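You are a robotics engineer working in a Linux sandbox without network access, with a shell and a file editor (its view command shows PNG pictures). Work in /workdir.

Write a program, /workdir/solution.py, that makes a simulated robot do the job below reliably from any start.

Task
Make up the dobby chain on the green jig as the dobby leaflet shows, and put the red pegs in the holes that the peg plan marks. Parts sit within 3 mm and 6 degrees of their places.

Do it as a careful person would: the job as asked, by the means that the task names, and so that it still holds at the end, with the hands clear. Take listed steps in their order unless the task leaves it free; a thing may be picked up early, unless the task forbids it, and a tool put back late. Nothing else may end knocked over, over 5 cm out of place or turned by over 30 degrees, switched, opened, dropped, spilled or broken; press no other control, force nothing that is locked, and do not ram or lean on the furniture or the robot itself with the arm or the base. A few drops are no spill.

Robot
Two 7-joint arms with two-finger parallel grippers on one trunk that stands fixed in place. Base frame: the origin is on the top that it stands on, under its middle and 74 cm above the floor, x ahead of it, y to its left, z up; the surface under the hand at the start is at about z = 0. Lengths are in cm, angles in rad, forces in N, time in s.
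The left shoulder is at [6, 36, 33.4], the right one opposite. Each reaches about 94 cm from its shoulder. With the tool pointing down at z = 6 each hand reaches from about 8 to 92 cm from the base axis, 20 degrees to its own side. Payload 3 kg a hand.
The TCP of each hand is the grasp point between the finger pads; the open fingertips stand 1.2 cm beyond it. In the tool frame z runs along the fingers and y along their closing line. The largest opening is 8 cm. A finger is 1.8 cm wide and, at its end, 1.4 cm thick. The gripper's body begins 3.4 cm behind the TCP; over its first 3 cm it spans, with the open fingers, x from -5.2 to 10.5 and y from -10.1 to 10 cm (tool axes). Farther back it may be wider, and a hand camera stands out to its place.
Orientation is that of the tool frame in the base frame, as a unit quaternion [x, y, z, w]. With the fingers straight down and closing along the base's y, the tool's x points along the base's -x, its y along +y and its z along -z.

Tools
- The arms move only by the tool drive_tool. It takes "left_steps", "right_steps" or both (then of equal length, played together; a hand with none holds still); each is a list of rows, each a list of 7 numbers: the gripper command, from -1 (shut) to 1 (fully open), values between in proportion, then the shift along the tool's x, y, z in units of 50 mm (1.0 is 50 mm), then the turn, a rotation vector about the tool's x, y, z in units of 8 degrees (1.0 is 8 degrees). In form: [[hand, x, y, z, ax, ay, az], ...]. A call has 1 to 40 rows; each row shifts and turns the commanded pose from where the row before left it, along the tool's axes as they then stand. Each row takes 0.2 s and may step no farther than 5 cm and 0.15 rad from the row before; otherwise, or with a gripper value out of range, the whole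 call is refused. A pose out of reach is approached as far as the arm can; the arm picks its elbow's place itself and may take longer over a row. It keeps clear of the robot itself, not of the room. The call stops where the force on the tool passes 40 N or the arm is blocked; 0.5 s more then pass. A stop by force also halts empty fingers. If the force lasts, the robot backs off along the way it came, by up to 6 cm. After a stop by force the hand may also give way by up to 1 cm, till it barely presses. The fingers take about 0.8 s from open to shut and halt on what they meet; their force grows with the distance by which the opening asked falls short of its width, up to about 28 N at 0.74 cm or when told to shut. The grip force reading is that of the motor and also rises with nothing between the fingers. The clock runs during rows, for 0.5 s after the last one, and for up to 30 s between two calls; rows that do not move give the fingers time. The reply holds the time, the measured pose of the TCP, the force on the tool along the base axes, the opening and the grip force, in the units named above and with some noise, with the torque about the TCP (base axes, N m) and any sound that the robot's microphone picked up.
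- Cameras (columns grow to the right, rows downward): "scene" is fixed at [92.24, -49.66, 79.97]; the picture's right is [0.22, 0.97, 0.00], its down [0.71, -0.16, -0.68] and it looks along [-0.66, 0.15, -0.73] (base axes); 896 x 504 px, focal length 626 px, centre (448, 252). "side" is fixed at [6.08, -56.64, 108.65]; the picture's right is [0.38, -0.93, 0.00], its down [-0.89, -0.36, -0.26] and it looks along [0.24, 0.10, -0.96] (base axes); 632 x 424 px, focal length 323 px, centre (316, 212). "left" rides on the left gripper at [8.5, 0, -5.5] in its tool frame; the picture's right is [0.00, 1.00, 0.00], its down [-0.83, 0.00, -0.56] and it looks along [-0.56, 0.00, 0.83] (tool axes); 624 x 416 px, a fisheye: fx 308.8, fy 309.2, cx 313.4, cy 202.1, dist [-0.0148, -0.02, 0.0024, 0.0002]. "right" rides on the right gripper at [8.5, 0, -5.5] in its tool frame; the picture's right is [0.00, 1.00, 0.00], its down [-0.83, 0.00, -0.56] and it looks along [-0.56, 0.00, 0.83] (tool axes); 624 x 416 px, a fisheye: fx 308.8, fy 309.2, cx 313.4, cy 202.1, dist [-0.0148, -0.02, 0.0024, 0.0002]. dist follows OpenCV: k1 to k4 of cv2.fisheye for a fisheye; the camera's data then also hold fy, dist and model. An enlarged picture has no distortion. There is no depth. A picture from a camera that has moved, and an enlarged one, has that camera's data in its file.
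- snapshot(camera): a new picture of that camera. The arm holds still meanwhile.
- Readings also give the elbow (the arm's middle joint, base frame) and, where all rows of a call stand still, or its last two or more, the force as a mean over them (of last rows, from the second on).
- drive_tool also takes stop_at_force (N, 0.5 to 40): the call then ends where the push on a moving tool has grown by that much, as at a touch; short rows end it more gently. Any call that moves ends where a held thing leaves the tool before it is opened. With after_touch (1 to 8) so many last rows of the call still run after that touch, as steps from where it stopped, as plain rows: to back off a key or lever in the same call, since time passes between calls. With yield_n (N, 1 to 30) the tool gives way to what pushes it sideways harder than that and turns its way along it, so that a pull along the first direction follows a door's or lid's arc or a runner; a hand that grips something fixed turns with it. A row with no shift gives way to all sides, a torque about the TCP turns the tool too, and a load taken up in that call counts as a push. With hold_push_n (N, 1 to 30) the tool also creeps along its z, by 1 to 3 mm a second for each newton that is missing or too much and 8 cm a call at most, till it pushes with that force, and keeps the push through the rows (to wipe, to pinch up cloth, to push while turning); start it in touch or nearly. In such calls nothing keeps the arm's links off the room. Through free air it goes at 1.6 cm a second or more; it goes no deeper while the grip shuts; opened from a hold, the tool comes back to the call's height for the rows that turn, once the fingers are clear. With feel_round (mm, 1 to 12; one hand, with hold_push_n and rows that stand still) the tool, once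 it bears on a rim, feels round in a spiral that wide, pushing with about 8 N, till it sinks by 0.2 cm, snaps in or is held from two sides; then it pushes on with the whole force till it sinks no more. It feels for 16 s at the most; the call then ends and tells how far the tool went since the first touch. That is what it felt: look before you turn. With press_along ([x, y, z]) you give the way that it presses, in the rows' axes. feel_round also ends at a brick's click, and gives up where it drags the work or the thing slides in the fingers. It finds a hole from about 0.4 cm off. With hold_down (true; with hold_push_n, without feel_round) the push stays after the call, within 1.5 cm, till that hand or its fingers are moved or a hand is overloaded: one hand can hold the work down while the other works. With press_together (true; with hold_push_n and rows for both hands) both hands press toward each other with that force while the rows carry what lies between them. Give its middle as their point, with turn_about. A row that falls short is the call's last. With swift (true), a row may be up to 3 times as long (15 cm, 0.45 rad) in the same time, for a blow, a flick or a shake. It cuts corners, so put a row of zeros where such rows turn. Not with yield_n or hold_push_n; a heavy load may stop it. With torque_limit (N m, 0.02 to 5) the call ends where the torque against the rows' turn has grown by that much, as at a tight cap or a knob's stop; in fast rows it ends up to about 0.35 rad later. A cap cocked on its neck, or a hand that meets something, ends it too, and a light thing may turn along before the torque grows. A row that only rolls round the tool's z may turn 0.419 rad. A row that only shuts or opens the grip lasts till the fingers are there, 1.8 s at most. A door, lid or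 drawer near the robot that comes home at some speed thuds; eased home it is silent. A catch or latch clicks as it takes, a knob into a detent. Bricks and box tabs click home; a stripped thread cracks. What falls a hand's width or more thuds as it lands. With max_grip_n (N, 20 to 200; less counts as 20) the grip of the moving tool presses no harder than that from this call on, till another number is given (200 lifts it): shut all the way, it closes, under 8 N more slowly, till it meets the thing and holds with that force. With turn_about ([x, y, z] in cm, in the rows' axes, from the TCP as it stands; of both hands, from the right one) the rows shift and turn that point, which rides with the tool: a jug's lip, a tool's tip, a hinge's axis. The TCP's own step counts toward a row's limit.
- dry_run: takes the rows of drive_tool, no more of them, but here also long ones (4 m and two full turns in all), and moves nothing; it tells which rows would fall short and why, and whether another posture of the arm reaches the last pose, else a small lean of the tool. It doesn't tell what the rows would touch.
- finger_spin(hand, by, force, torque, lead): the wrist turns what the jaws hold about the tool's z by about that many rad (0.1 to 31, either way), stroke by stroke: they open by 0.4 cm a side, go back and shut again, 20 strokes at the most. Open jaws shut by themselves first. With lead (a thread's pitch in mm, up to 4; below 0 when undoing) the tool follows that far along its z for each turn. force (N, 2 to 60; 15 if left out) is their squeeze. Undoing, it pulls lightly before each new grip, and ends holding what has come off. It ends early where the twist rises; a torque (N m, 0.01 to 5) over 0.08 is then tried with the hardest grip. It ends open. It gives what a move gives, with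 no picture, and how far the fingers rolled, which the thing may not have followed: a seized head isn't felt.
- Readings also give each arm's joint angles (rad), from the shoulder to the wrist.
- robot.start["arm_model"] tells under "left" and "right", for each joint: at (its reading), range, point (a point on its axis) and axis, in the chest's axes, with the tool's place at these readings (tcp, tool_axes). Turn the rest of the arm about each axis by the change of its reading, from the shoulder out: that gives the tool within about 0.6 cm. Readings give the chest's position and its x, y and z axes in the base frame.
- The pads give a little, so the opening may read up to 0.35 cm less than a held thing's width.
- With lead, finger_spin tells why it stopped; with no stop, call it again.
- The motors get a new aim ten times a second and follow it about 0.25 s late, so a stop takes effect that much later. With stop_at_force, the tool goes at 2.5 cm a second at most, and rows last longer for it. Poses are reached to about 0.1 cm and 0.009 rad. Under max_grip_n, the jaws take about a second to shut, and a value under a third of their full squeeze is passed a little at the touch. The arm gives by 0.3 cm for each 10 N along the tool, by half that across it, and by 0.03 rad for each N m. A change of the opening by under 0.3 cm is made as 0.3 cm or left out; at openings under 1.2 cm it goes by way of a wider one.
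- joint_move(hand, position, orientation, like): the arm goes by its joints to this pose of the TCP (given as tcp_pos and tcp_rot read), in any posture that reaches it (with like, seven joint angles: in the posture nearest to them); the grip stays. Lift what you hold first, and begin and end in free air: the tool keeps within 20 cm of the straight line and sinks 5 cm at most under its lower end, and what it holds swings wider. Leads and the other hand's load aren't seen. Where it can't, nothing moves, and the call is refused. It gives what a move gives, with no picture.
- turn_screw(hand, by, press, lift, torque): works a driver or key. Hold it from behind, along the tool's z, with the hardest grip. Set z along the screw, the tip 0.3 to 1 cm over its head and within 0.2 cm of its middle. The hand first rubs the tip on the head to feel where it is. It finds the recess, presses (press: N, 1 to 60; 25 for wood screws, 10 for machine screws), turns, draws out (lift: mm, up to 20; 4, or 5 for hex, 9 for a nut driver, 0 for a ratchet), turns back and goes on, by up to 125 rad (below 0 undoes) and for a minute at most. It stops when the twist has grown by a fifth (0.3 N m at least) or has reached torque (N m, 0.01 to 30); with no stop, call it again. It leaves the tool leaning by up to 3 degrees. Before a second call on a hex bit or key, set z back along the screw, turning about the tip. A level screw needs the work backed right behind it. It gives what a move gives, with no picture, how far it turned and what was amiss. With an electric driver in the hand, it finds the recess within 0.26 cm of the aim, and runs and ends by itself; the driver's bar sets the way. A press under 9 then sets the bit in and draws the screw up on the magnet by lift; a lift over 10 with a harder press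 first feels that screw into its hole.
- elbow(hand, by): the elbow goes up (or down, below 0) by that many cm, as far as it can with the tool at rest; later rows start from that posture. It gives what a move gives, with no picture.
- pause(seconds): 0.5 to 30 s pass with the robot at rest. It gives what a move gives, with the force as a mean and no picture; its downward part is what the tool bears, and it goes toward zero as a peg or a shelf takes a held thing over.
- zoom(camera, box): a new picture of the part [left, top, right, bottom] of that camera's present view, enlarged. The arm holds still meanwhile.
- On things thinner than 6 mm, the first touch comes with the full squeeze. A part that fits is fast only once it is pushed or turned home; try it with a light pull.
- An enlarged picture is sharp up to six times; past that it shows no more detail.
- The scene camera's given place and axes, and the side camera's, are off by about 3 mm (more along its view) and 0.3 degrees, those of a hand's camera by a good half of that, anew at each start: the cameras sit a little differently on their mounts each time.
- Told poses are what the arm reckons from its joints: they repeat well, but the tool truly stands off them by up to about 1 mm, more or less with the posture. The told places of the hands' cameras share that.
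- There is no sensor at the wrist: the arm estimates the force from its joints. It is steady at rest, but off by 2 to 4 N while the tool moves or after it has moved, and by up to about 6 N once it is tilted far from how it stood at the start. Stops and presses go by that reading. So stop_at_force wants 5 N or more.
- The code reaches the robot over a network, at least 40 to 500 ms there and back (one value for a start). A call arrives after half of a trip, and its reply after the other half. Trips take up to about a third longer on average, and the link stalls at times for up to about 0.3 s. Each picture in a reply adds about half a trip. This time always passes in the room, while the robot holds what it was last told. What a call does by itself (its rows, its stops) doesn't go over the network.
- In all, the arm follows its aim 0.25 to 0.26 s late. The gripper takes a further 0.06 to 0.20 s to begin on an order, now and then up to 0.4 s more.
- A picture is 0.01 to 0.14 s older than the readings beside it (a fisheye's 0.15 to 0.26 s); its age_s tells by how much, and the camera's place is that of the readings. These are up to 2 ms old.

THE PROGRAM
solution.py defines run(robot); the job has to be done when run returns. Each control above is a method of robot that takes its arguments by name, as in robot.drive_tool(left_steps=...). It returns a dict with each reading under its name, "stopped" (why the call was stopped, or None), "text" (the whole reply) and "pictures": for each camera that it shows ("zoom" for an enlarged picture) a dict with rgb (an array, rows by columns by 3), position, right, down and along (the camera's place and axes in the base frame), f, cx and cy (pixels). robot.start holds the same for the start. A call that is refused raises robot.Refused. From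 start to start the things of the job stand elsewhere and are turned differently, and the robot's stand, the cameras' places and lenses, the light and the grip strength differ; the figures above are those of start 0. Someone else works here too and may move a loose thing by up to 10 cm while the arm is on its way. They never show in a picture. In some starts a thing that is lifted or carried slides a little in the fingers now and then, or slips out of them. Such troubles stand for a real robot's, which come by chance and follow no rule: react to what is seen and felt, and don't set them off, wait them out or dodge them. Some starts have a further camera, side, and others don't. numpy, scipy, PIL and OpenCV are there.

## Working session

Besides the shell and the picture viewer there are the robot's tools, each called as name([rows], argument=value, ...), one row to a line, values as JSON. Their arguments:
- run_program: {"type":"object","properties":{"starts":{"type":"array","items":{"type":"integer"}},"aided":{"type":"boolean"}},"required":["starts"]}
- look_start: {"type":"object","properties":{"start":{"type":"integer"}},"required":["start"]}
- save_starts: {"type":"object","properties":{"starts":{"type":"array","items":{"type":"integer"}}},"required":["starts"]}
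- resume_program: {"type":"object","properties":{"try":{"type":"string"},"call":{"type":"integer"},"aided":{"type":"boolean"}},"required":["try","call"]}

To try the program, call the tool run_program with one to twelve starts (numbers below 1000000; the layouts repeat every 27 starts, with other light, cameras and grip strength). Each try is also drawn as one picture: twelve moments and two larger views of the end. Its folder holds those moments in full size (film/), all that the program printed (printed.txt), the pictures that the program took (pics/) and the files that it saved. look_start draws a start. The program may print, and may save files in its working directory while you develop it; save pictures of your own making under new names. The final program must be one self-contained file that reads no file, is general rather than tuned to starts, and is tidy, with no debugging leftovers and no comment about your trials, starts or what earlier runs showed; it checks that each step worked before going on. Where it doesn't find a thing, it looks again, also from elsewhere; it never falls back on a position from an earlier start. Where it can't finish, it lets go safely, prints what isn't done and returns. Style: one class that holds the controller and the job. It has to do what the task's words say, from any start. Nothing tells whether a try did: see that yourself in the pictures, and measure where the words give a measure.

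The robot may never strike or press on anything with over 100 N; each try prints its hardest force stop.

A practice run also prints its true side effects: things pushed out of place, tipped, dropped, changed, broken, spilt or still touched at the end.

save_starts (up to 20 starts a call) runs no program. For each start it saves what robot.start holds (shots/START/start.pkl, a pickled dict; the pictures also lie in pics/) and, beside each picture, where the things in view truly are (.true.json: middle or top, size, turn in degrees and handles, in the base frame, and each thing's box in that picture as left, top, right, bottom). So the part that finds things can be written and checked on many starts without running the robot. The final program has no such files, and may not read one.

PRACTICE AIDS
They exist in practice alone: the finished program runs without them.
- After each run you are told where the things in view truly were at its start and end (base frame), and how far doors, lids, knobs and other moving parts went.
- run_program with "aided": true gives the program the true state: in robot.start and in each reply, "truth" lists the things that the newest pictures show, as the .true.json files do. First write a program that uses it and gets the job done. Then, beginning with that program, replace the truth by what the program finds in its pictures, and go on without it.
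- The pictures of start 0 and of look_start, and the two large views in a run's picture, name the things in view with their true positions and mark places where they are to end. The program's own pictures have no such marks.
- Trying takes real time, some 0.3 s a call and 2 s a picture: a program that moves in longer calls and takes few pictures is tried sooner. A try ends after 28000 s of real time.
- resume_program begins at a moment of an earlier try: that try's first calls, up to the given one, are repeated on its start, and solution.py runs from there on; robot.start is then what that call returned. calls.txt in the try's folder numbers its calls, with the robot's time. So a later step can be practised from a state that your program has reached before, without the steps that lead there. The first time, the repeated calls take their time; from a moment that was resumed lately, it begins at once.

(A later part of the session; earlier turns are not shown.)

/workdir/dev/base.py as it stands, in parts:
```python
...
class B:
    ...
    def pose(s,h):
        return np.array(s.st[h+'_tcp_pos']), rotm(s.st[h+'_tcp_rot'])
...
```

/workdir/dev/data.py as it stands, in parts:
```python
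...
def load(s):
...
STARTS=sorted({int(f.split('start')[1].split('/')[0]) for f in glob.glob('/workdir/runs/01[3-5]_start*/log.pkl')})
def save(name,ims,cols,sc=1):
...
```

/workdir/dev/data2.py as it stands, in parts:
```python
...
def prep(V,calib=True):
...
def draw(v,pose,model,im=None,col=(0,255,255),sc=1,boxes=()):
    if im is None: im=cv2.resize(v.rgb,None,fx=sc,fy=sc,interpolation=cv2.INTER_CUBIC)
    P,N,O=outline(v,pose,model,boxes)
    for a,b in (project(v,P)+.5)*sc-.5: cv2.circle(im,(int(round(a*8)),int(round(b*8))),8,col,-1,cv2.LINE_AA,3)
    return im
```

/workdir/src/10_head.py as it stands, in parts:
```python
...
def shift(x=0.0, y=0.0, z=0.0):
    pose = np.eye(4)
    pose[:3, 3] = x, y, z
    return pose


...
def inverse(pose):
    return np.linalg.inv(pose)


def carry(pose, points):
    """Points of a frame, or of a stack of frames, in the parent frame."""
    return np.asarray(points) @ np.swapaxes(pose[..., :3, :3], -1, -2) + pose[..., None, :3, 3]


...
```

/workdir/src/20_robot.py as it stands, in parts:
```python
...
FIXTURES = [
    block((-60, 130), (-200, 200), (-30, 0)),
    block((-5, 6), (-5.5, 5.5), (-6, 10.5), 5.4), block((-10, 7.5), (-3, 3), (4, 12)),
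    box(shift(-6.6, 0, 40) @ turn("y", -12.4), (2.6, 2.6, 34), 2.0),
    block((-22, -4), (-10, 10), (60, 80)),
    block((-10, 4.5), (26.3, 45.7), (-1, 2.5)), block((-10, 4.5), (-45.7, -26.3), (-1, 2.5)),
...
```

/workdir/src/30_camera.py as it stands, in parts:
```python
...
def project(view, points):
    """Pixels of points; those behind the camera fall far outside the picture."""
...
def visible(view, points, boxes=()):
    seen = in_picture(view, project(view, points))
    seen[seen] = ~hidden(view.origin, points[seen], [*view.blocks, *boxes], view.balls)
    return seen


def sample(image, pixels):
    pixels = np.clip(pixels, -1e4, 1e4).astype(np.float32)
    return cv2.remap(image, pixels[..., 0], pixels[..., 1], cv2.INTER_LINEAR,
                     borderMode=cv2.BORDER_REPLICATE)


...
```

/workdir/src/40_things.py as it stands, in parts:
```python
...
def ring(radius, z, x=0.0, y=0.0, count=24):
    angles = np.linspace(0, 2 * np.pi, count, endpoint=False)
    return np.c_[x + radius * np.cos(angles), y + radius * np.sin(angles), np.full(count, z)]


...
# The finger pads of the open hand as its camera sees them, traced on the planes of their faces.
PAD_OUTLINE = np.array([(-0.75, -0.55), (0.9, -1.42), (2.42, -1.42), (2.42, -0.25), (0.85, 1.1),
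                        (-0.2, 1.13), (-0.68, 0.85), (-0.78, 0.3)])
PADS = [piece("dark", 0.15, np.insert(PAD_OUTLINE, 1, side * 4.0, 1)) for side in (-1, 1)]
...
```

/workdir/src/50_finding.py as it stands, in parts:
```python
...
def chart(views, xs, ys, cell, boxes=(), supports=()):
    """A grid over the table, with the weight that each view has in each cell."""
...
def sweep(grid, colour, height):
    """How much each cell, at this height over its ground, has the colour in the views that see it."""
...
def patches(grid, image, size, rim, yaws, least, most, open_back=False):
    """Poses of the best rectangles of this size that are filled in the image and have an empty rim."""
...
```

```bash
cd /workdir; cat src/50_finding.py src/60_motion.py dev/exp_survey.py
```

```text
# ---------------------------------------------------------------- finding things in pictures

def outline(view, pose, model, boxes):
    """Points along a model's visible contours, their outward normals and their pieces."""
    points, normals, owners, first = [], [], [], None
    for number, part in enumerate(model):
        corners = carry(pose, part.corners)
        if part.flat and unit(view.origin - corners[0]) @ pose[:3, 2] < 0.2:
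            continue
        cone = ConvexHull(np.vstack([view.origin, corners]), qhull_options="QJ")
        rim = (cone.simplices == 0).any(1)
        if not rim.any():
            continue
        start, end = corners[np.sort(cone.simplices[rim])[:, 1:].T - 1]
        lengths = np.linalg.norm(np.cross(end - start, unit(start - view.origin)), axis=1) + 1e-9
        reached = np.cumsum(lengths)
        along = np.arange(part.spacing / 2, reached[-1], part.spacing)
        edge = np.searchsorted(reached, along)
        spots = end[edge] + (start - end)[edge] * ((reached[edge] - along) / lengths[edge])[:, None]
        outward = cone.equations[rim, :3]
        free = np.ones(len(spots), bool)
        if first is None:
            first = outward
        elif not part.flat:
            free = ((spots - view.origin) @ first.T).max(1) > 0.06
        points.append(spots[free])
        normals.append(outward[edge][free])
        owners.append(np.full(free.sum(), number))
    if not points:
        return np.zeros((0, 3)), np.zeros((0, 3)), np.zeros(0, int)
    points, normals, owners = (np.concatenate(values) for values in (points, normals, owners))
    seen = visible(view, points, boxes)
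    return points[seen], normals[seen], owners[seen]


def edges_near(view, points, normals, colours, reach):
    """The offsets and strengths of the best few edges along each normal, and their tolerance."""
    pixel = np.linalg.norm(points - view.origin, axis=1) / view.focal[0]
    span = np.maximum(reach / 12, 1.2 * pixel)
    step = np.maximum(reach / 24, span / 3)
    steps = np.arange(-24, 25)
    offsets = steps * step[:, None]
    centre = project(view, points)
    rate = (project(view, points + 0.01 * normals) - centre) / 0.01

    def profile(image, gap, rows=slice(None)):
        places = (offsets + gap * span[:, None])[rows]
        return sample(image, centre[rows, None] + places[..., None] * rate[rows, None])

    inner, outer = profile(view.smooth, -1), profile(view.smooth, 1)
    change = np.linalg.norm(inner - outer, axis=-1) / (inner.mean((1, 2))[:, None] + 40)
    change = ndimage.gaussian_filter1d(change, 1.0, axis=1)
    agreement = np.zeros_like(change)
    for colour in set(colours):
        rows = colours == colour
        agreement[rows] = profile(view.maps[colour], -2, rows) - profile(view.maps[colour], 2, rows)
    strength = change / (change + 0.2) * (0.2 + 0.8 * ramp(agreement, 0, 0.4))
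    before, here, after = change[:, :-2], change[:, 1:-1], change[:, 2:]
    peaks = (here >= before) & (here > after) & (np.abs(offsets[:, 1:-1]) < reach + span[:, None])
    places = offsets[:, 1:-1] + step[:, None] * (before - after) / (2 * (before + after) - 4 * here - 1e-9)
    strength = np.where(peaks, strength[:, 1:-1], 0)
    best = np.argsort(-strength, axis=1)[:, :4]
    return (np.take_along_axis(np.where(peaks, places, 0), best, 1), np.take_along_axis(strength, best, 1),
            np.maximum(span, reach / 6))


def fit(views, pose, model, freedom, reaches, boxes=(), axes=np.eye(3)):
    """Shift and turn a model, about its origin, till its contours lie on edges in the pictures.

    freedom gives the doubt in each of three shifts (cm) and three turns (degrees) along the
    columns of axes; edges are sought within each of the reaches in turn. Returns the pose, the
    mean match of the contour points from 0 to 1 and their number.
    """
    scale = np.array(freedom) * np.r_[1, 1, 1, np.full(3, np.pi / 180)]
    basis = (np.kron(np.eye(2), axes) * scale)[:, scale > 0]
    random = np.random.default_rng(0)
    total = np.zeros(basis.shape[1])
    names = np.array([part.colour for part in model])
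    quality = count = 0
    for reach in reaches:
        found = []
        for view in views:
            points, normals, owners = outline(view, pose, model, boxes)
            if len(points):
                rates = np.c_[normals, np.cross(points - pose[:3, 3], normals)] @ basis
                found.append((rates, *edges_near(view, points, normals, names[owners], reach)))
        if not found:
            return Record(pose=pose, quality=0.0, count=0)
        rates, places, strengths, tolerance = (np.concatenate(values) for values in zip(*found))
        count, rows = len(rates), np.arange(len(rates))
        trials = random.normal(size=(40, len(total))) * np.minimum(1, 0.4 * reach / (rates.std(0) + 1e-9))
        trials[0] = 0
        for width in (3, 2, 1.4, 1, 1, 1):
            misses = places - (trials @ rates.T)[..., None]
            closeness = 1 / (1 + (misses / (width * tolerance[:, None])) ** 2)
            chosen = (strengths * closeness).argmax(2)
            near = np.take_along_axis(closeness, chosen[..., None], 2)[..., 0]
            match = strengths[rows, chosen] * near
            weights = match * near / (width * tolerance) ** 2
            normal = (weights[:, None] * rates.T) @ rates + 0.5 * np.eye(len(total))
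            pull = (weights * places[rows, chosen]) @ rates - 0.5 * total
            trials = np.linalg.solve(normal, pull[..., None])[..., 0]
        best = np.argmax(match.sum(1) - 0.5 * ((trials + total) ** 2).sum(1))
        total, quality = total + trials[best], match[best].mean()
        way = basis @ trials[best]
        pose = shift(*way[:3]) @ pose
        pose[:3, :3] = Rotation.from_rotvec(way[3:]).as_matrix() @ pose[:3, :3]
    return Record(pose=pose, quality=quality, count=count)


def ground_height(points, supports):
    """The height of the highest support under each point."""
    height = np.zeros(points.shape[:-1])
    for b in supports:
        local = (points - b.pose[:3, 3]) @ b.pose[:3, :3]
        over = np.all(np.abs(local[..., :2]) < b.half[:2], -1)
        height[over] = np.maximum(height[over], b.pose[2, 3] + b.half[2])
    return height


def chart(views, xs, ys, cell, boxes=(), supports=()):
    """A grid over the table, with the weight that each view has in each cell."""
    x, y = np.meshgrid(np.arange(*xs, cell), np.arange(*ys, cell), indexing="ij")
    points = np.stack([x, y, 0 * x], -1)
    points[..., 2] = ground_height(points, supports)
    stride = max(1, int(0.6 / cell))
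    coarse = points[::stride, ::stride] + (0, 0, 1.2)
    weights = []
    for view in views:
        steep = ramp(-unit(coarse - view.origin)[..., 2], 0.45, 1.0)
        weight = cv2.erode((steep * visible(view, coarse, boxes)).astype(np.float32), np.ones((3, 3)))
        weights.append(np.kron(weight, np.ones((stride, stride), np.float32))[:len(x), :x.shape[1]])
    return Record(points=points, cell=cell, views=views, weights=weights)


def sweep(grid, colour, height):
    """How much each cell, at this height over its ground, has the colour in the views that see it."""
    total = np.zeros(grid.points.shape[:2], np.float32)
    for view, weight in zip(grid.views, grid.weights):
        if weight.any():
            part = ndimage.find_objects((weight > 0).astype(int))[0]
            pixels = project(view, grid.points[part] + (0, 0, height))
            total[part] += weight[part] * sample(view.maps[colour], pixels)
    return total / np.maximum(sum(grid.weights), 0.1)


def patches(grid, image, size, rim, yaws, least, most, open_back=False):
    """Poses of the best rectangles of this size that are filled in the image and have an empty rim."""
    half = int((np.hypot(*size) / 2 + 1.5 * rim) / grid.cell)
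    x, y = np.mgrid[-half:half + 1, -half:half + 1] * grid.cell
    scores = []
    for yaw in np.radians(yaws):
        along, across = x * np.cos(yaw) + y * np.sin(yaw), y * np.cos(yaw) - x * np.sin(yaw)
        outside = np.maximum(np.abs(along) - size[0] / 2, np.abs(across) - size[1] / 2)
        inside = ramp(outside, grid.cell / 2, -grid.cell / 2)
        around = (outside > rim / 3) & (outside < rim * 4 / 3) & ~(open_back & (along > size[0] / 2))
        scores.append(cv2.filter2D(image, -1, inside / inside.sum() - around / around.sum(),
                                   borderType=cv2.BORDER_CONSTANT))
    best, yaw = np.max(scores, 0), np.array(yaws)[np.argmax(scores, 0)]
    poses = []
    while len(poses) < most and best.max() > least:
        cell = np.unravel_index(best.argmax(), best.shape)
        poses.append(shift(*grid.points[cell]) @ turn("z", yaw[cell]))
        local = (grid.points - poses[-1][:3, 3]) @ poses[-1][:3, :3]
        best[np.all(np.abs(local[..., :2]) < np.array(size) * 0.6 + 0.5, -1)] = 0
    return poses


# ---------------------------------------------------------------- controller and job

class DobbyChain:
    """Drives the two arms and does the job. A step that fails raises RuntimeError."""

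    def __init__(self, robot):
        self.robot = robot
        self.reading = robot.start
        self.random = np.random.default_rng(0)
        self.opening = dict.fromkeys(HANDS, 8.0)
        self.load = dict.fromkeys(HANDS)
        self.camera_error = {hand: np.zeros(3) for hand in HANDS}
        self.tall = list(UNSEEN_CARDS)
        self.views = []

    # ------------------------------------------------------------ readings and plain moves

    def call(self, control, **arguments):
        try:
            self.reading = {**self.reading, **getattr(self.robot, control)(**arguments)}
        except self.robot.Refused as refusal:
            raise RuntimeError(f"{control} was refused: {refusal}") from refusal
        return self.reading

    def tool(self, hand):
        pose = shift(*self.reading[f"{hand}_tcp_pos"])
        pose[:3, :3] = Rotation.from_quat(self.reading[f"{hand}_tcp_rot"]).as_matrix()
        return pose

    def posture(self, hand):
        return np.array(self.reading[f"{hand}_joint angles"])

    def width(self, hand):
        return self.reading[f"{hand}_width"]

    def rows(self, hand, goal, step):
        """Rows of drive_tool for a straight line from where the tool is."""
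        start = self.tool(hand)
        way, spin = difference(start, goal)
        count = int(max(np.linalg.norm(way) / step, np.linalg.norm(spin) / min(0.13, step / 8))) + 1
        poses = between(start, goal, count + 1)
        steps = inverse(poses[:-1]) @ poses[1:]
        turns = Rotation.from_matrix(steps[:, :3, :3]).as_rotvec(degrees=True)
        return np.c_[np.full(count, self.opening[hand] / 4 - 1), steps[:, :3, 3] / 5, turns / 8].tolist()

    def line(self, hand, goal, step=2.5, **guard):
        """Go straight to a pose; tells whether nothing stopped the hand."""
        rows = self.rows(hand, goal, step)
        for first in range(0, len(rows), 40):
            if self.call("drive_tool", **{f"{hand}_steps": rows[first:first + 40]}, **guard)["stopped"]:
                return False
        way, spin = difference(self.tool(hand), goal)
        return np.linalg.norm(way) < 0.5 and np.linalg.norm(spin) < 0.05

    def set_fingers(self, hand, opening):
        self.opening[hand] = opening
        self.call("drive_tool", **{f"{hand}_steps": [[opening / 4 - 1, 0, 0, 0, 0, 0, 0]]})

    # ------------------------------------------------------------ moves through the room

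    def room(self, hand, postures, other=None, load=None):
        """Clearance to spare in each posture for a long move; below zero there is too little."""
        frames = link_frames(hand, postures)
        balls = COARSE_HAND if load is None else np.vstack([COARSE_HAND, load])
        arm, palm = arm_points(frames), carry(frames[:, 8], balls[:, :3])
        points = np.concatenate([arm[:, ARM_LINK > 1], palm], 1)
        radii = np.r_[ARM_RADIUS[ARM_LINK > 1], balls[:, 3]]
        other = whole_arm(OTHER[hand], PARKED if other is None else other)
        return np.min([(box_distance(points, FIXTURES + AIRWAY + self.tall, 12) - radii).min(1) - 1.5,
                       ball_gap(points, radii, other) - 2.0,
                       self_clearance(frames, arm, palm[:, :len(COARSE_HAND)])], 0)

    def route(self, hand, goal):
        """Postures from here to the goal with clear straight stretches between (RRT-Connect)."""
        start, other = self.posture(hand), self.posture(OTHER[hand])
        load = self.load_balls(hand)
        ends = self.room(hand, [start, goal], other, load)

        def extend(first, second):
            path = np.linspace(first, second, int(np.abs(second - first).max() / 0.04) + 2)
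            # Close to its ends a path needs no more room than they have.
            wanted = np.min([np.minimum(1.5, spare - 0.3 + 3 * np.abs(path - end).max(1))
                             for spare, end in zip(ends, (start, goal))], 0)
            blocked = np.flatnonzero(self.room(hand, path, other, load) < wanted)
            return (second, True) if not len(blocked) else (path[max(blocked[0] - 2, 0)], False)

        def grow(tree, aim):
            branch = min(tree, key=lambda b: np.square(b[-1] - aim).sum())
            reached, arrived = extend(branch[-1], aim)
            tree.append(branch + [reached])
            return arrived

        trees = [[start]], [[goal]]
        for attempt in range(600):
            near, far = trees[::1 if attempt % 2 else -1]
            if attempt:
                aim = start + (goal - start) * self.random.random()
                aim = aim + self.random.normal(0, min(0.15 + attempt / 60, 1.3), 7)
                grow(near, np.clip(aim, JOINT_RANGE[0] + 0.15, JOINT_RANGE[1] - 0.15))
            if grow(far, near[-1][-1]):
                break
        else:
            raise RuntimeError(f"no clear way for the {hand} arm")
        path = trees[0][-1] + trees[1][-1][-2::-1]
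        if len(path) > 2:
            path = [q for pair in zip(path, path[1:]) for q in np.linspace(*pair, 4)[:-1]] + [goal]
        kept = [0]
        while kept[-1] < len(path) - 1:
            later = range(len(path) - 1, kept[-1] + 1, -1)
            kept.append(next((n for n in later if extend(path[kept[-1]], path[n])[1]), kept[-1] + 1))
        return [path[n] for n in kept[1:]]

    def hop(self, hand, goal):
        """One straight stretch in joint space, halved while the tool would swing wide or dip."""
        start = self.posture(hand)
        tools = link_frames(hand, np.linspace(start, goal, 9))[:, 8]
        points = tools[:, :3, 3]
        swing = np.linalg.norm(points - np.linspace(points[0], points[-1], 9), axis=1).max()
        dip = points[[0, -1], 2].min() - points[:, 2].min()
        if swing > 14 or dip > 3 or np.abs(goal - start).max() > 2.8:
            self.hop(hand, (start + goal) / 2)
            return self.hop(hand, goal)
        reading = self.call("joint_move", hand=hand, position=points[-1].tolist(), like=goal.tolist(),
                            orientation=Rotation.from_matrix(tools[-1, :3, :3]).as_quat().tolist())
        if reading["stopped"] or np.abs(self.posture(hand) - goal).max() > 0.4:
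            raise RuntimeError(f"the {hand} arm did not get where it was sent")

    def travel(self, hand, goal, alone=True):
        """Take an arm to a posture; unless the two work together, the other one parks first."""
        if alone:
            self.travel(OTHER[hand], PARKED, alone=False)
        if np.abs(self.posture(hand) - goal).max() > (0.2 if goal is PARKED else 0.005):
            for posture in self.route(hand, goal):
                self.hop(hand, posture)

    def easiest(self, hand, postures):
        distance = np.abs(postures - self.posture(hand)).max(1)
        return int(np.argmin(awkwardness(postures) + 0.15 * distance))

    def free_posture(self, hand, tool):
        """A posture for this tool pose that a long move may end in, or None."""
        postures = postures_for(hand, tool)
        if len(postures):
            postures = postures[self.room(hand, postures, load=self.load_balls(hand)) > 1.0]
        return postures[self.easiest(hand, postures)] if len(postures) else None

    def load_balls(self, hand):
        return None

    def snap(self,hand,tag,zoom=None):
        self.call('pause',seconds=0.5)
        r=self.call('snapshot',camera=hand) if zoom is None else self.call('zoom',camera=hand,box=zoom)
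        pic=r['pictures'][hand if zoom is None else 'zoom']
        self.log.append(dict(tag=tag,hand=hand,pic=pic,reading={k:v for k,v in r.items() if k not in('pictures','text','arm_model')}))
        return make_view(pic)
    def look(self,point,dist,tag,leans=(0,15,30),**k):
        hands=[self.last,OTHER[self.last]]
        P=camera_poses(point,dist,leans,**k)
        for chunk in (P[:5],P[5:]):
          for hand in hands:
            for tool in chunk:
                q=self.free_posture(hand,tool)
                if q is not None and awkwardness(q)[0]<2.5:
                    o=(tool@CAMERA_MOUNT)[:3,3]
                    B=np.vstack([whole_arm(OTHER[hand],PARKED),whole_arm(hand,q)[:35]])
                    if hidden(o,np.array([point],float),FIXTURES[1:],B)[0]: continue
                    self.travel(hand,q); self.last=hand
                    pass
                    return self.snap(hand,tag)
        print('no look',point)
UNSEEN_CARDS=[box(shift(45,0,0)@turn('y',22)@shift(15,0,15),(15,200,18))]
AIRWAY=[block((-60,130),(-200,200),(-30,6)),block((-90,-34),(-200,200),(0,150)),block((82,130),(-200,200),(0,150))]
def run(robot):
    import pickle
    s=DobbyChain(robot); s.log=[]; s.last='right'
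    try:
        for h in HANDS:
            T=s.tool(h)
            if T[0,3]>30: s.line(h,shift(-4,0,42-T[2,3])@T,4)
        v=s.look((30,-22,0),60,'high')
        X,Y=np.meshgrid(np.arange(0,60,.5),np.arange(-80,50,.5),indexing='ij')
        uv=project(v,np.stack([X,Y,X*0+1.8],-1)).astype(np.float32)
        im=cv2.remap(v.rgb,uv[...,0],uv[...,1],cv2.INTER_LINEAR).astype(np.float32)+4
        g=(np.log(im[...,1]/np.maximum(im[...,0],im[...,2]))>0.06).astype(np.float32)
        a=cv2.blur(g,(49,41)); b=cv2.blur(g,(69,61))
        sc=a-1.5*(b*69*61-a*49*41)/(69*61-49*41)
        i,j=np.unravel_index(sc.argmax(),sc.shape); jx,jy=X[i,j],Y[i,j]; print('jig',jx,jy,sc.max())
        s.look((jx,jy,1.8),30,'jig'); s.snap(s.last,'jigzoom',[168,57,458,347])
        for dx,dy in [(12,-16),(12,-41),(-14,-42),(-16,-17),(-16,8),(-12,32),(10,34),(12,9)]:
            s.look((jx+dx,jy+dy,0),34,'survey')
            if dy==-16:
                s.look((jx+23,jy-27,9),33,'plan',(50,40,30),sides=(180,160,200))
    except RuntimeError as e: print('ERR',e)
    for l in s.log: l['pic']=dict(l['pic']); l['pic']['rgb']=cv2.imencode('.png',l['pic']['rgb'])[1]
    pickle.dump(s.log,open('log.pkl','wb'))
```

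```bash
cd /workdir; cat dev/data.py dev/data2.py dev/o5.py dev/mock.py dev/m.py
```

```text
import sys,pickle,time,glob,os
exec(''.join(open(f).read() for f in sorted(glob.glob('/workdir/src/[1-5]*.py'))))
np.set_printoptions(precision=2,suppress=True,linewidth=170)
def load(s):
    f=sorted(glob.glob(f'/workdir/runs/01[3-5]_start{s}/log.pkl'))[-1]
    L=pickle.load(open(f,'rb')); V=[]; truth={}
    for l in L:
        p=dict(l['pic']); p['rgb']=cv2.imdecode(p['rgb'],1); v=make_view(p); v.tag=l['tag']; v.hand=l['hand']; r=l['reading']; v.reading=r
        v.tool=shift(*r[v.hand+'_tcp_pos']); v.tool[:3,:3]=Rotation.from_quat(r[v.hand+'_tcp_rot']).as_matrix()
        V.append(v)
        for t in r.get('truth',[]): truth[(t['name'],tuple(t['centre']))]=t
    return V,list(truth.values())
STARTS=sorted({int(f.split('start')[1].split('/')[0]) for f in glob.glob('/workdir/runs/01[3-5]_start*/log.pkl')})
def save(name,ims,cols,sc=1):
    h=max(x.shape[0] for x in ims); w=max(x.shape[1] for x in ims); rows=-(-len(ims)//cols)
    M=np.zeros((rows*h,cols*w,3),np.uint8)
    for i,x in enumerate(ims):
        if x.ndim==2: x=np.dstack([x]*3)
        M[i//cols*h:i//cols*h+x.shape[0],i%cols*w:i%cols*w+x.shape[1]]=x
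    if sc!=1: M=cv2.resize(M,None,fx=sc,fy=sc,interpolation=cv2.INTER_AREA if sc<1 else cv2.INTER_CUBIC)
    cv2.imwrite(name,M[...,::-1])
exec(open('/workdir/dev/data.py').read())
def prep(V,calib=True):
    cast={}
    for h in HANDS:
        W=[table_hue(v.rgb) for v in V if v.hand==h and v.tag=='survey']
        if W: cast[h]=np.median(W,0)
    for v in V:
        v.maps=colour_maps(v.rgb,cast.get(v.hand,cast['right'])); v.smooth=cv2.GaussianBlur(v.rgb.astype(np.float32),(0,0),0.7)
        v.blocks=hand_blocks(v.tool,v.reading[v.hand+'_width'])
        v.balls=np.vstack([whole_arm(OTHER[v.hand],np.array(v.reading[OTHER[v.hand]+'_joint angles'])),whole_arm(v.hand,np.array(v.reading[v.hand+'_joint angles']))[:24]])
    err={}
    for h in HANDS:
        W=[]
        for v in V:
            if v.hand==h and v.fisheye is not None:
                I=inverse(v.tool); W.append(Record(**{**vars(v),'origin':carry(I,[v.origin])[0],'axes':v.axes@v.tool[:3,:3],'blocks':[],'balls':[]}))
        if W:
            f=fit(W,np.eye(4),PADS,(.3,.3,.3,0,0,0),(0.6,0.25,0.12)); err[h]=(f.pose[:3,3],f.quality,len(W))
            if calib:
                for v in V:
                    if v.hand==h: v.origin=v.origin-v.tool[:3,:3]@f.pose[:3,3]
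    return err
def draw(v,pose,model,im=None,col=(0,255,255),sc=1,boxes=()):
    if im is None: im=cv2.resize(v.rgb,None,fx=sc,fy=sc,interpolation=cv2.INTER_CUBIC)
    P,N,O=outline(v,pose,model,boxes)
    for a,b in (project(v,P)+.5)*sc-.5: cv2.circle(im,(int(round(a*8)),int(round(b*8))),8,col,-1,cv2.LINE_AA,3)
    return im
exec(open('/workdir/dev/data2.py').read())
E=[];ims=[]
for s in STARTS:
    V,T=load(s); t=time.time(); e=prep(V); E+=[x[0] for x in e.values()]
    t1=time.time()
    G=chart([V[0]],(0,60),(-80,50),0.5); P=patches(G,sweep(G,'green',1.8),(20.5,24.4),3,[-6,0,6],0.4,1)
    J=fit(V[1:3],P[0]@shift(0.85),MODELS['jig'],(1,1,0,0,0,3),(1.5,0.5,0.2))
    J2=fit([v for v in V if v.tag=='survey'],J.pose,MODELS['jig'],(1,1,0.3,0,0,3),(0.5,0.3))
    yaw=lambda T: np.degrees(np.arctan2(T[1,0],T[0,0])).round(2)
    print(s,{h:(x[0],round(x[1],2),x[2]) for h,x in e.items()},J.pose[:3,3],yaw(J.pose),round(J.quality,2),J2.pose[:3,3],yaw(J2.pose),round(J2.quality,2),V[1].rgb.max((0,1)),round(t1-t,1),round(time.time()-t1,1))
    if len(ims)<2: ims.append(draw(V[2],J.pose,MODELS['jig'],sc=1.5))
print(np.mean(E,0),np.std(E,0))
save('/workdir/dev/v.png',ims,2)
import sys,pickle,time,numpy as np
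sys.path.insert(0,'.')
import solution as S
from scipy.spatial.transform import Rotation
class Mock:
    class Refused(Exception): pass
    def __init__(s,n):
        s.start=pickle.load(open(f'shots/{n}/start.pkl','rb')); s.q={h:np.array(s.start[h+'_joint angles']) for h in S.HANDS}; s.n=0
    def rd(s):
        r={'stopped':None,'time':s.n}
        for h in S.HANDS:
            T=S.link_frames(h,s.q[h])[0,8]
            r[h+'_tcp_pos']=T[:3,3];r[h+'_tcp_rot']=Rotation.from_matrix(T[:3,:3]).as_quat();r[h+'_joint angles']=s.q[h];r[h+'_width']=8
        return r
    def joint_move(s,hand,position,orientation,like): s.q[hand]=np.array(like); s.n+=1; return s.rd()
    def pause(s,seconds): return s.rd()
    def drive_tool(s,**k):
        for h in S.HANDS:
            for r in k.get(h+'_steps',[]):
                D=S.shift(*np.array(r[1:4])*5); D[:3,:3]=Rotation.from_rotvec(np.array(r[4:])*8,degrees=True).as_matrix()
                s.q[h]=S.follow(h,s.q[h],S.link_frames(h,s.q[h])[0,8]@D)[0]
        return s.rd()
    def snapshot(s,camera):
        r=s.rd(); r['pictures']={camera:s.start['pictures']['scene'],'zoom':s.start['pictures']['scene']}; return r
    def zoom(s,camera,box): return s.snapshot(camera)
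if __name__=='__main__':
    for n in sys.argv[1:]:
        t=time.time(); S.run(Mock(int(n))); print(time.time()-t)
import cv2, numpy as np, sys, glob
# usage: m.py out cols rot scale files...
out,cols,rot,sc=sys.argv[1],int(sys.argv[2]),int(sys.argv[3]),float(sys.argv[4])
a=[cv2.imread(f) for f in sys.argv[5:]]
if rot: a=[cv2.rotate(x,cv2.ROTATE_180) for x in a]
a=[cv2.resize(x,None,fx=sc,fy=sc,interpolation=cv2.INTER_AREA if sc<1 else cv2.INTER_CUBIC) for x in a]
h=max(x.shape[0] for x in a); w=max(x.shape[1] for x in a)
rows=-(-len(a)//cols)
M=np.zeros((rows*h,cols*w,3),np.uint8)
for i,x in enumerate(a):
    cv2.putText(x,'/'.join(sys.argv[5+i].split('/')[-3::2])[:-4],(3,12),0,0.4,(0,255,255),1)
    M[i//cols*h:i//cols*h+x.shape[0],i%cols*w:i%cols*w+x.shape[1]]=x
cv2.imwrite(out,M)
```

```bash
cd /workdir; ls runs; ls runs/008_start1/pics | head -60; ls start0/pics; cat dev/lst.py; cat dev/o2.py
```

```text
002_start1
004_start1
005_start1
006_start11
007_start11
008_start1
009_start1
010_start11
011_start0
011_start1
012_start0
012_start1
013_start0
013_start1
013_start11
013_start13
013_start15
013_start16
013_start17
013_start21
013_start22
013_start4
013_start6
013_start9
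000_left.json
000_left.png
000_right.json
000_right.png
000_scene.json
000_scene.png
000_side.json
000_side.png
005_zoom.json
005_zoom.png
007_zoom.json
007_zoom.png
009_zoom.json
009_zoom.png
012_zoom.json
012_zoom.png
014_zoom.json
014_zoom.png
017_zoom.json
017_zoom.png
019_zoom.json
019_zoom.png
021_zoom.json
021_zoom.png
024_zoom.json
024_zoom.png
026_zoom.json
026_zoom.png
028_zoom.json
028_zoom.png
031_zoom.json
031_zoom.png
000_left.json
000_left.png
000_right.json
000_right.png
000_scene.json
000_scene.png
000_side.json
000_side.png
import pickle, json, glob, sys
for s in range(30):
    st=pickle.load(open(f'shots/{s}/start.pkl','rb'))
    th={}
    for f in glob.glob(f'shots/{s}/pics/*.true.json'):
        for t in json.load(open(f))['things']:
            th[(t['name'],tuple(t['centre']))]=t
    print('==',s,list(st['pictures']),st['left_tcp_pos'],st['right_tcp_pos'],st['pictures']['scene']['position'],st['pictures']['scene']['f'], st['pictures']['scene']['rgb'].shape, st['chest position'])
    for n in sorted(set(k[0] for k in th)):
        print('  ',n,len([1 for k in th if k[0]==n]),' '.join(f"({t['centre'][0]},{t['centre'][1]},{t['centre'][2]}|{t['yaw']:.0f},{t['tilt']})" for k,t in th.items() if k[0]==n))
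exec(open('/workdir/dev/data.py').read())
ims=[];pl=[]
for s in STARTS:
    V,T=load(s); j=on_level(V[1],V[1].centre,1.8)
    X,Y=np.meshgrid(np.arange(68,-4,-.22),np.arange(j[1]+68,j[1]-72,-.22),indexing='ij'); P=np.stack([X,Y,X*0],-1)
    best=np.full(X.shape,-1.); out=np.zeros(X.shape+(3,),np.uint8)
    for v in V:
        if v.tag not in('survey','jig'): continue
        uv=project(v,P).astype(np.float32); im=cv2.remap(v.rgb,uv[...,0],uv[...,1],cv2.INTER_LINEAR)
        fb=moved(v.tool,[block((-1.1,1.1),(3.8,6.8),(-3.4,1.3)),block((-1.1,1.1),(-6.8,-3.8),(-3.4,1.3)),block((-2.2,2.2),(-11,11),(-12,-3.3))])
        w=-unit(P-v.origin)[...,2]*~hidden(v.origin,P,fb)*(uv[...,1]>0)*(uv[...,1]<415)*(np.hypot(uv[...,0]-312,uv[...,1]-208)<305)
        out[w>best]=im[w>best]; best=np.maximum(best,w)
    cv2.putText(out,str(s),(5,25),0,0.9,(255,255,0),2); ims.append(out)
    pl.append([v for v in V if v.tag=='plan'][0].rgb[::-1,::-1])
save('dev/v.png',ims,3); save('dev/v2.png',pl,4,0.7)
```

View /workdir/start0/pics/000_scene.png

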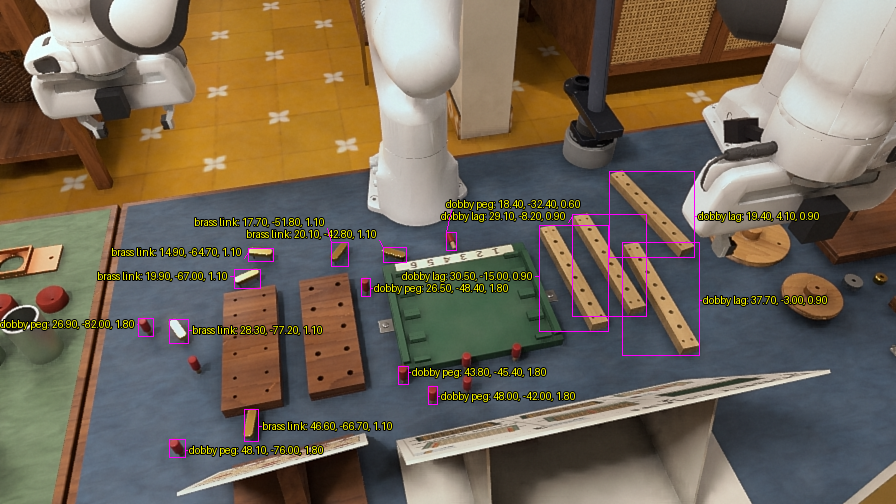

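```bash
cd /workdir; python3 - <<'E'
import re
p='src/40_things.py'; s=open(p).read()
s=s.replace("""PAD_OUTLINE = np.array([(-0.75, -0.55), (0.9, -1.42), (2.42, -1.42), (2.42, -0.25), (0.85, 1.1),
                        (-0.2, 1.13), (-0.68, 0.85), (-0.78, 0.3)])""","""PAD_OUTLINE = np.array([(-0.86, -0.61), (0.79, -1.48), (2.31, -1.48), (2.31, -0.31), (0.74, 1.04),
                        (-0.31, 1.07), (-0.79, 0.79), (-0.89, 0.24)])""")
open(p,'w').write(s)
E
python3 dev/o5.py; python3 dev/o2.py
```

```text
0 {'right': (array([ 0.04, -0.04,  0.1 ]), np.float64(0.57), 11)} [ 33.65 -32.97   0.  ] 0.14 0.6 [ 33.59 -33.08  -0.02] 0.08 0.64 [255 255 254] 0.4 0.4
1 {'right': (array([-0.02, -0.01, -0.02]), np.float64(0.56), 8), 'left': (array([ 0.22,  0.11, -0.22]), np.float64(0.59), 3)} [33.6   6.94  0.  ] -0.0 0.6 [33.54  6.92  0.18] 0.07 0.56 [252 255 255] 0.5 0.4
4 {'right': (array([-0.02, -0.05,  0.12]), np.float64(0.55), 11)} [ 33.45 -33.04   0.  ] -0.11 0.59 [ 33.45 -33.     0.14] -0.03 0.57 [255 255 255] 0.5 0.4
6 {'right': (array([ 0.15, -0.07, -0.11]), np.float64(0.55), 8), 'left': (array([-0.14, -0.03,  0.13]), np.float64(0.53), 3)} [33.49  6.83  0.  ] -0.17 0.55 [33.48  6.89  0.06] -0.04 0.58 [255 255 255] 0.4 0.4
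9 {'right': (array([ 0.03, -0.  , -0.08]), np.float64(0.54), 11)} [ 33.52 -33.03   0.  ] -0.01 0.6 [ 33.51 -32.99   0.1 ] -0.01 0.62 [246 255 255] 0.4 0.4
11 {'right': (array([-0.02, -0.07,  0.  ]), np.float64(0.56), 11)} [ 33.53 -43.07   0.  ] -0.03 0.6 [ 33.52 -43.16   0.06] 0.03 0.63 [255 255 255] 0.4 0.3
13 {'right': (array([-0.05,  0.06,  0.12]), np.float64(0.53), 8), 'left': (array([ 0.01, -0.03, -0.15]), np.float64(0.51), 3)} [33.43  6.93  0.  ] -0.09 0.59 [33.43  6.98 -0.04] -0.07 0.56 [255 255 255] 0.4 0.3
15 {'right': (array([-0.01, -0.04,  0.05]), np.float64(0.56), 8), 'left': (array([-0.23, -0.03,  0.1 ]), np.float64(0.54), 3)} [33.49  6.91  0.  ] -0.01 0.58 [33.45  6.99  0.03] 0.02 0.58 [231 246 252] 0.4 0.3
16 {'right': (array([0.06, 0.19, 0.08]), np.float64(0.52), 11)} [ 33.48 -33.     0.  ] -0.02 0.58 [ 33.48 -33.13   0.07] -0.05 0.63 [238 248 244] 0.4 0.3
17 {'right': (array([-0.04,  0.08, -0.03]), np.float64(0.5), 8), 'left': (array([ 0.  ,  0.05, -0.13]), np.float64(0.54), 3)} [33.57 -2.94  0.  ] -0.12 0.57 [33.58 -3.08  0.15] -0.07 0.58 [255 255 255] 0.4 0.3
21 {'right': (array([-0.02,  0.05,  0.04]), np.float64(0.54), 8), 'left': (array([-0.08,  0.02,  0.15]), np.float64(0.57), 3)} [33.43  6.94  0.  ] -0.18 0.58 [33.43  6.95  0.12] -0.06 0.58 [205 248 255] 0.4 0.3
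22 {'right': (array([-0.06, -0.02, -0.17]), np.float64(0.53), 8), 'left': (array([ 0.19, -0.  ,  0.1 ]), np.float64(0.55), 3)} [33.5   6.89  0.  ] -0.27 0.59 [33.51  6.96  0.14] -0.02 0.58 [238 235 232] 0.4 0.3
[0.   0.01 0.  ] [0.1  0.06 0.11]
```

View /workdir/dev/v.png

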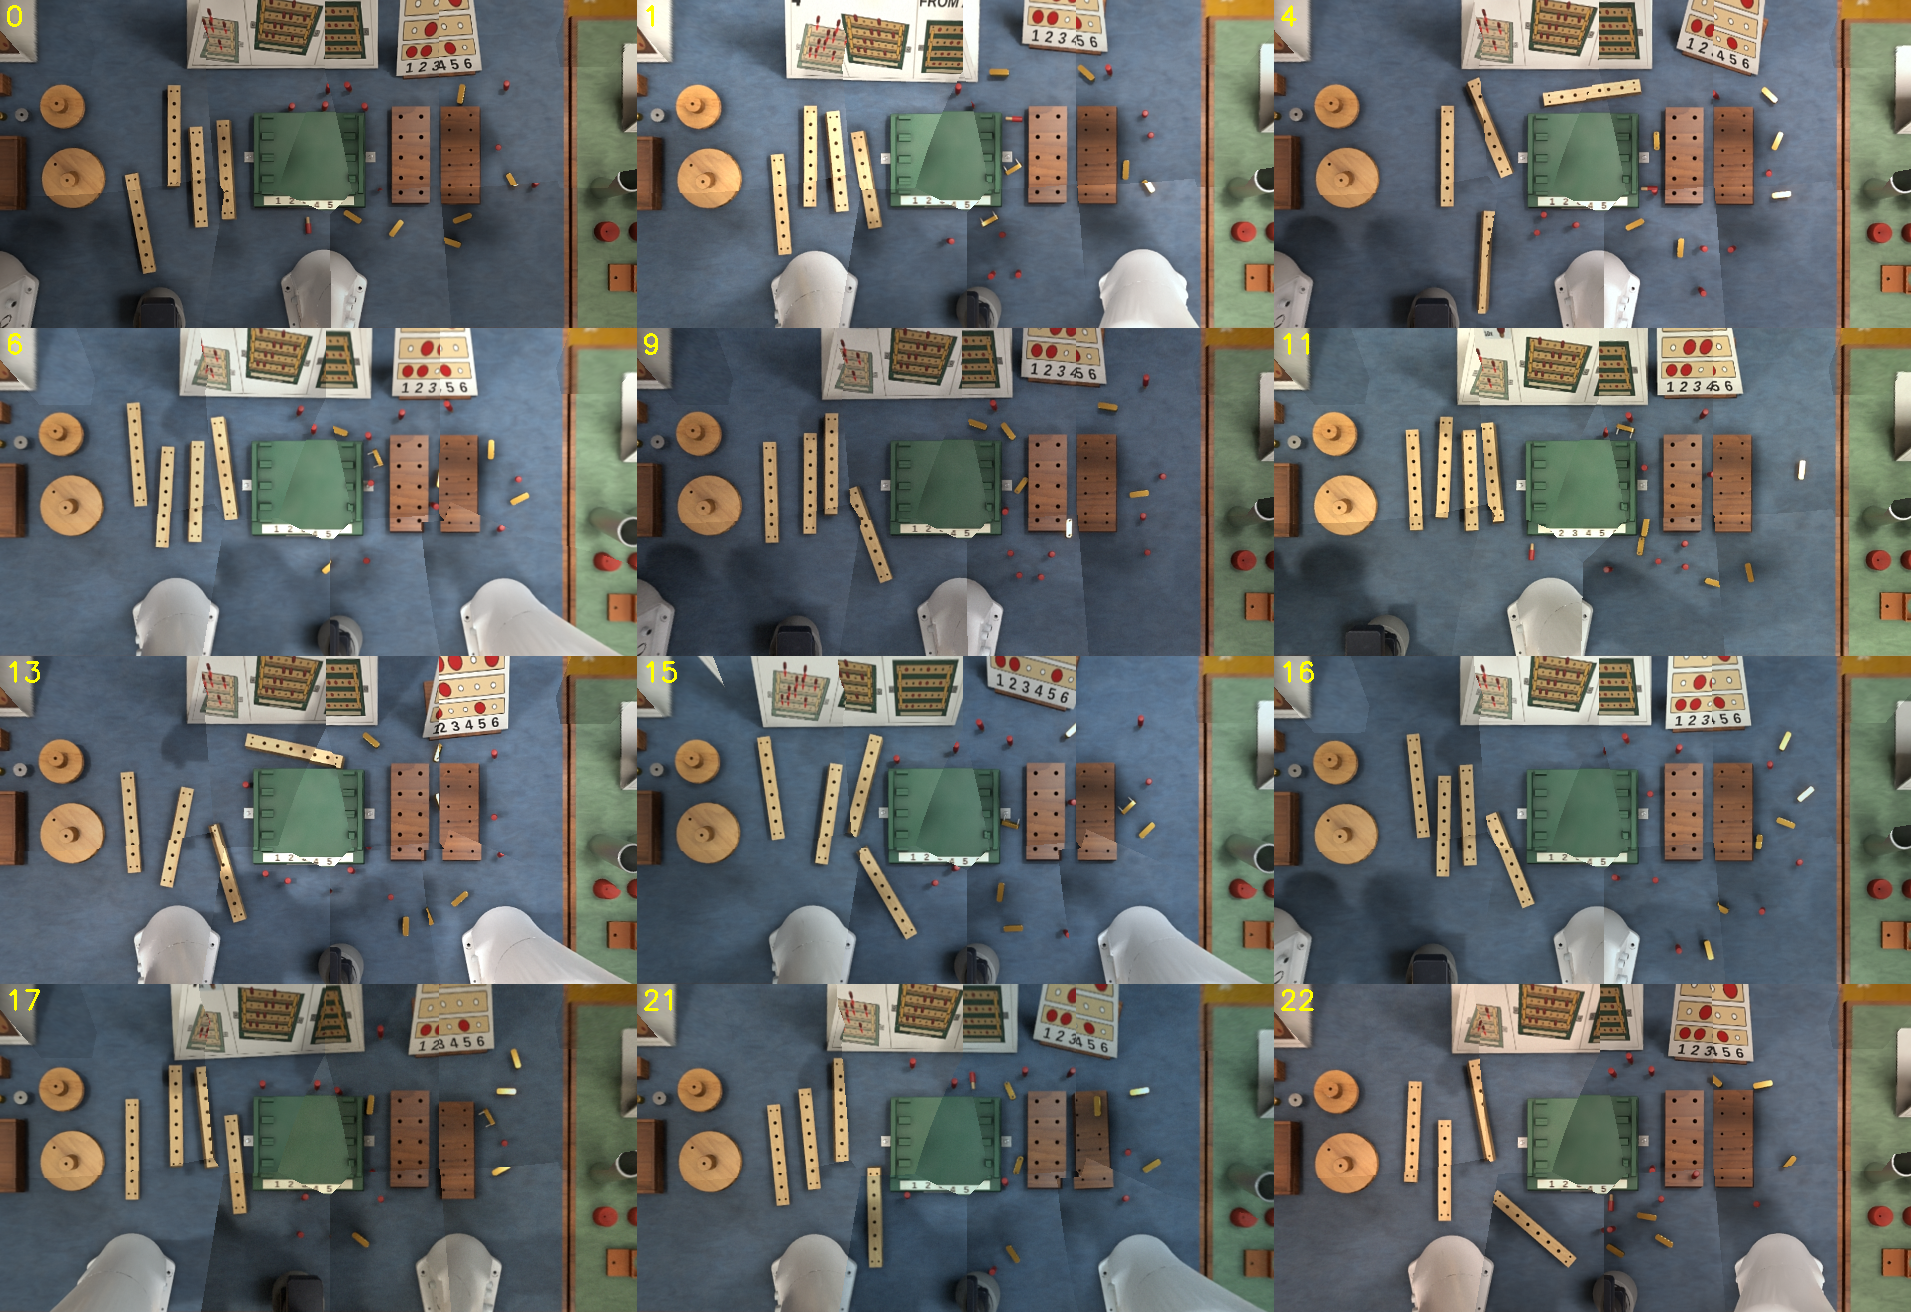

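```bash
cd /workdir; cat > dev/o6.py <<'E'
exec(open('/workdir/dev/data2.py').read())
yaw=lambda T: np.degrees(np.arctan2(T[1,0],T[0,0])).round(1)
ims=[]; out={}
for s in STARTS:
    V,T=load(s); e=prep(V); t=time.time()
    G=chart([V[0]],(0,60),(-80,50),0.5); P=patches(G,sweep(G,'green',1.8),(20.5,24.4),3,[-6,0,6],0.4,1)
    J=fit(V[1:3],P[0]@shift(0.85),MODELS['jig'],(1,1,0,0,0,3),(1.5,0.5,0.2)).pose
    jx,jy=J[:2,3]
    W=[v for v in V if v.fisheye is not None]
    G=chart(W,(jx+10,jx+42),(jy-52,jy+42),0.4,FIXTURES[1:]); pale=sweep(G,'pale',0.3)
    cards={}; txt=''
    for name,(high,wide) in CARD_SIZES.items():
        P=patches(G,pale,(3,wide),2,range(-24,25,3),0.2,1,True)
        f=fit(W,P[0]@shift(-1.5),MODELS[name],(1.5,1.5,0,0,0,5),(2.5,1.0,0.4),FIXTURES[1:])
        cards[name]=f.pose
        pale[np.abs(carry(inverse(f.pose),G.points)[...,1])<wide/2+1]=0
        txt+=f' {name} {f.pose[:2,3]-J[:2,3]} {yaw(f.pose)} q{f.quality:.2f} n{f.count} d{(f.pose-P[0]@shift(-1.5))[:2,3]}'
    v=[v for v in V if v.tag=='plan'][0]
    im=draw(v,cards['plan'],MODELS['plan']); draw(v,cards['leaflet'],MODELS['leaflet'],im)
    M=carry(cards['plan'],PLAN_MARKS)
    for a,b in project(v,M): cv2.circle(im,(int(a),int(b)),2,(0,0,255),-1)
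    red=sample(v.maps['red'],project(v,M[:,None]+ring(0.7,0)@(cards['plan']@CARD_FACE)[:3,:3].T)).mean(1)
    ims.append(im[::-1,::-1]); 
    G=chart(W,(jx-25,jx+25),(jy-52,jy-10),0.4,FIXTURES[1:]); P=patches(G,sweep(G,'brown',2.1),(21,8.2),1.2,range(-30,31,5),0.3,2)
    racks=[fit(W,p,MODELS['rack'],(1,1,0,0,0,4),(1.0,0.4),FIXTURES[1:]) for p in P]
    print(s,txt,np.sort(red)[[13,14]],visible(v,M).sum(),[(f.pose[:2,3]-J[:2,3],float(yaw(f.pose)),round(float(f.quality),2)) for f in racks],round(time.time()-t,1))
    out[s]=dict(jig=J,cards=cards,racks=[f.pose for f in racks])
pickle.dump(out,open('/workdir/dev/fixed.pkl','wb'))
save('/workdir/dev/v.png',ims,4,0.7)
E
python3 dev/o6.py
```

```text
0  leaflet [19.34  6.  ] 0.2 q0.66 n384 d[ 0.04 -0.  ] plan [ 18.28 -28.63] 4.1 q0.55 n257 d[-0.23  0.32] [0. 1.] 24 [(array([  0.07, -33.65]), 0.1, 0.44), (array([  0.04, -22.03]), 0.0, 0.41)] 2.0
1  leaflet [16.73 14.21] -1.1 q0.56 n413 d[-0.17 -0.27] plan [ 23.73 -25.98] -5.5 q0.57 n246 d[-0.38 -0.14] [0. 1.] 24 [(array([  0.05, -33.54]), -0.0, 0.43), (array([  0.03, -21.97]), 0.0, 0.4)] 1.9
4  leaflet [19.42  6.13] -0.0 q0.60 n392 d[-0.28  0.13] plan [ 20.97 -29.25] -18.1 q0.50 n234 d[-0.    0.29] [0. 1.] 24 [(array([  0.  , -33.47]), -0.1, 0.42), (array([  0.02, -21.71]), -0.3, 0.39)] 1.5
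6  leaflet [19.3   7.28] -0.8 q0.59 n406 d[0.   0.08] plan [ 19.55 -27.91] 0.7 q0.57 n288 d[-0.15  0.09] [0.   0.99] 24 [(array([  0.03, -33.5 ]), -0.1, 0.38), (array([  0.04, -21.87]), 0.2, 0.38)] 1.5
9  leaflet [18.88  6.53] 0.6 q0.62 n403 d[-0.02 -0.27] plan [ 22.78 -25.79] -4.8 q0.57 n195 d[-0.13 -0.34] [0. 1.] 24 [(array([  0.03, -33.47]), -0.1, 0.45), (array([  0.03, -21.71]), 0.3, 0.4)] 1.7
11  leaflet [17.47  6.46] 0.1 q0.64 n393 d[-0.23  0.06] plan [ 19.74 -26.1 ] 1.0 q0.54 n249 d[-0.36 -0.1 ] [0. 1.] 24 [(array([  0.04, -33.64]), -0.2, 0.42), (array([  0.02, -22.04]), 0.1, 0.45)] 1.8
13  leaflet [19.39  6.22] 0.0 q0.60 n401 d[-0.31  0.22] plan [ 17.55 -34.35] 6.1 q0.61 n271 d[-0.16  0.21] [0. 1.] 24 [(array([ -0.01, -33.48]), -0.0, 0.47), (array([  0.01, -21.63]), -0.0, 0.4)] 1.4
15  leaflet [18.94 18.92] 0.7 q0.64 n377 d[ 0.04 -0.28] plan [ 25.08 -18.66] -15.3 q0.63 n250 d[-0.27 -0.25] [0.   0.56] 23 [(array([ -0.01, -33.52]), -0.0, 0.43), (array([ -0.  , -21.91]), 0.0, 0.35)] 1.6
16  leaflet [19.38  5.93] 0.0 q0.70 n388 d[ 0.08 -0.07] plan [ 18.82 -27.82] 2.3 q0.54 n264 d[-0.09  0.25] [0. 1.] 24 [(array([  0.04, -33.72]), -0.1, 0.43), (array([  0.04, -22.08]), 0.1, 0.42)] 1.4
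17  leaflet [18.51  8.93] 2.8 q0.59 n419 d[0.   0.21] plan [ 19.38 -31.42] 3.9 q0.56 n252 d[-0.32  0.26] [0. 1.] 24 [(array([ -2.31, -32.74]), 0.5, 0.38), (array([ -0.01, -21.99]), -0.6, 0.37)] 1.6
21  leaflet [19.64  5.39] -0.5 q0.58 n405 d[-0.06 -0.21] plan [ 20.28 -28.34] -12.5 q0.53 n276 d[-0.25  0.15] [0. 1.] 24 [(array([ -0.05, -32.03]), 2.7, 0.4), (array([ -0.  , -21.88]), -0.1, 0.34)] 1.6
22  leaflet [19.65  7.92] 0.4 q0.55 n401 d[-0.05 -0.08] plan [ 17.78 -27.91] -3.9 q0.57 n329 d[-0.32  0.01] [0. 1.] 24 [(array([ -0.03, -33.49]), -0.3, 0.44), (array([  0.01, -21.86]), 0.3, 0.38)] 1.7
```

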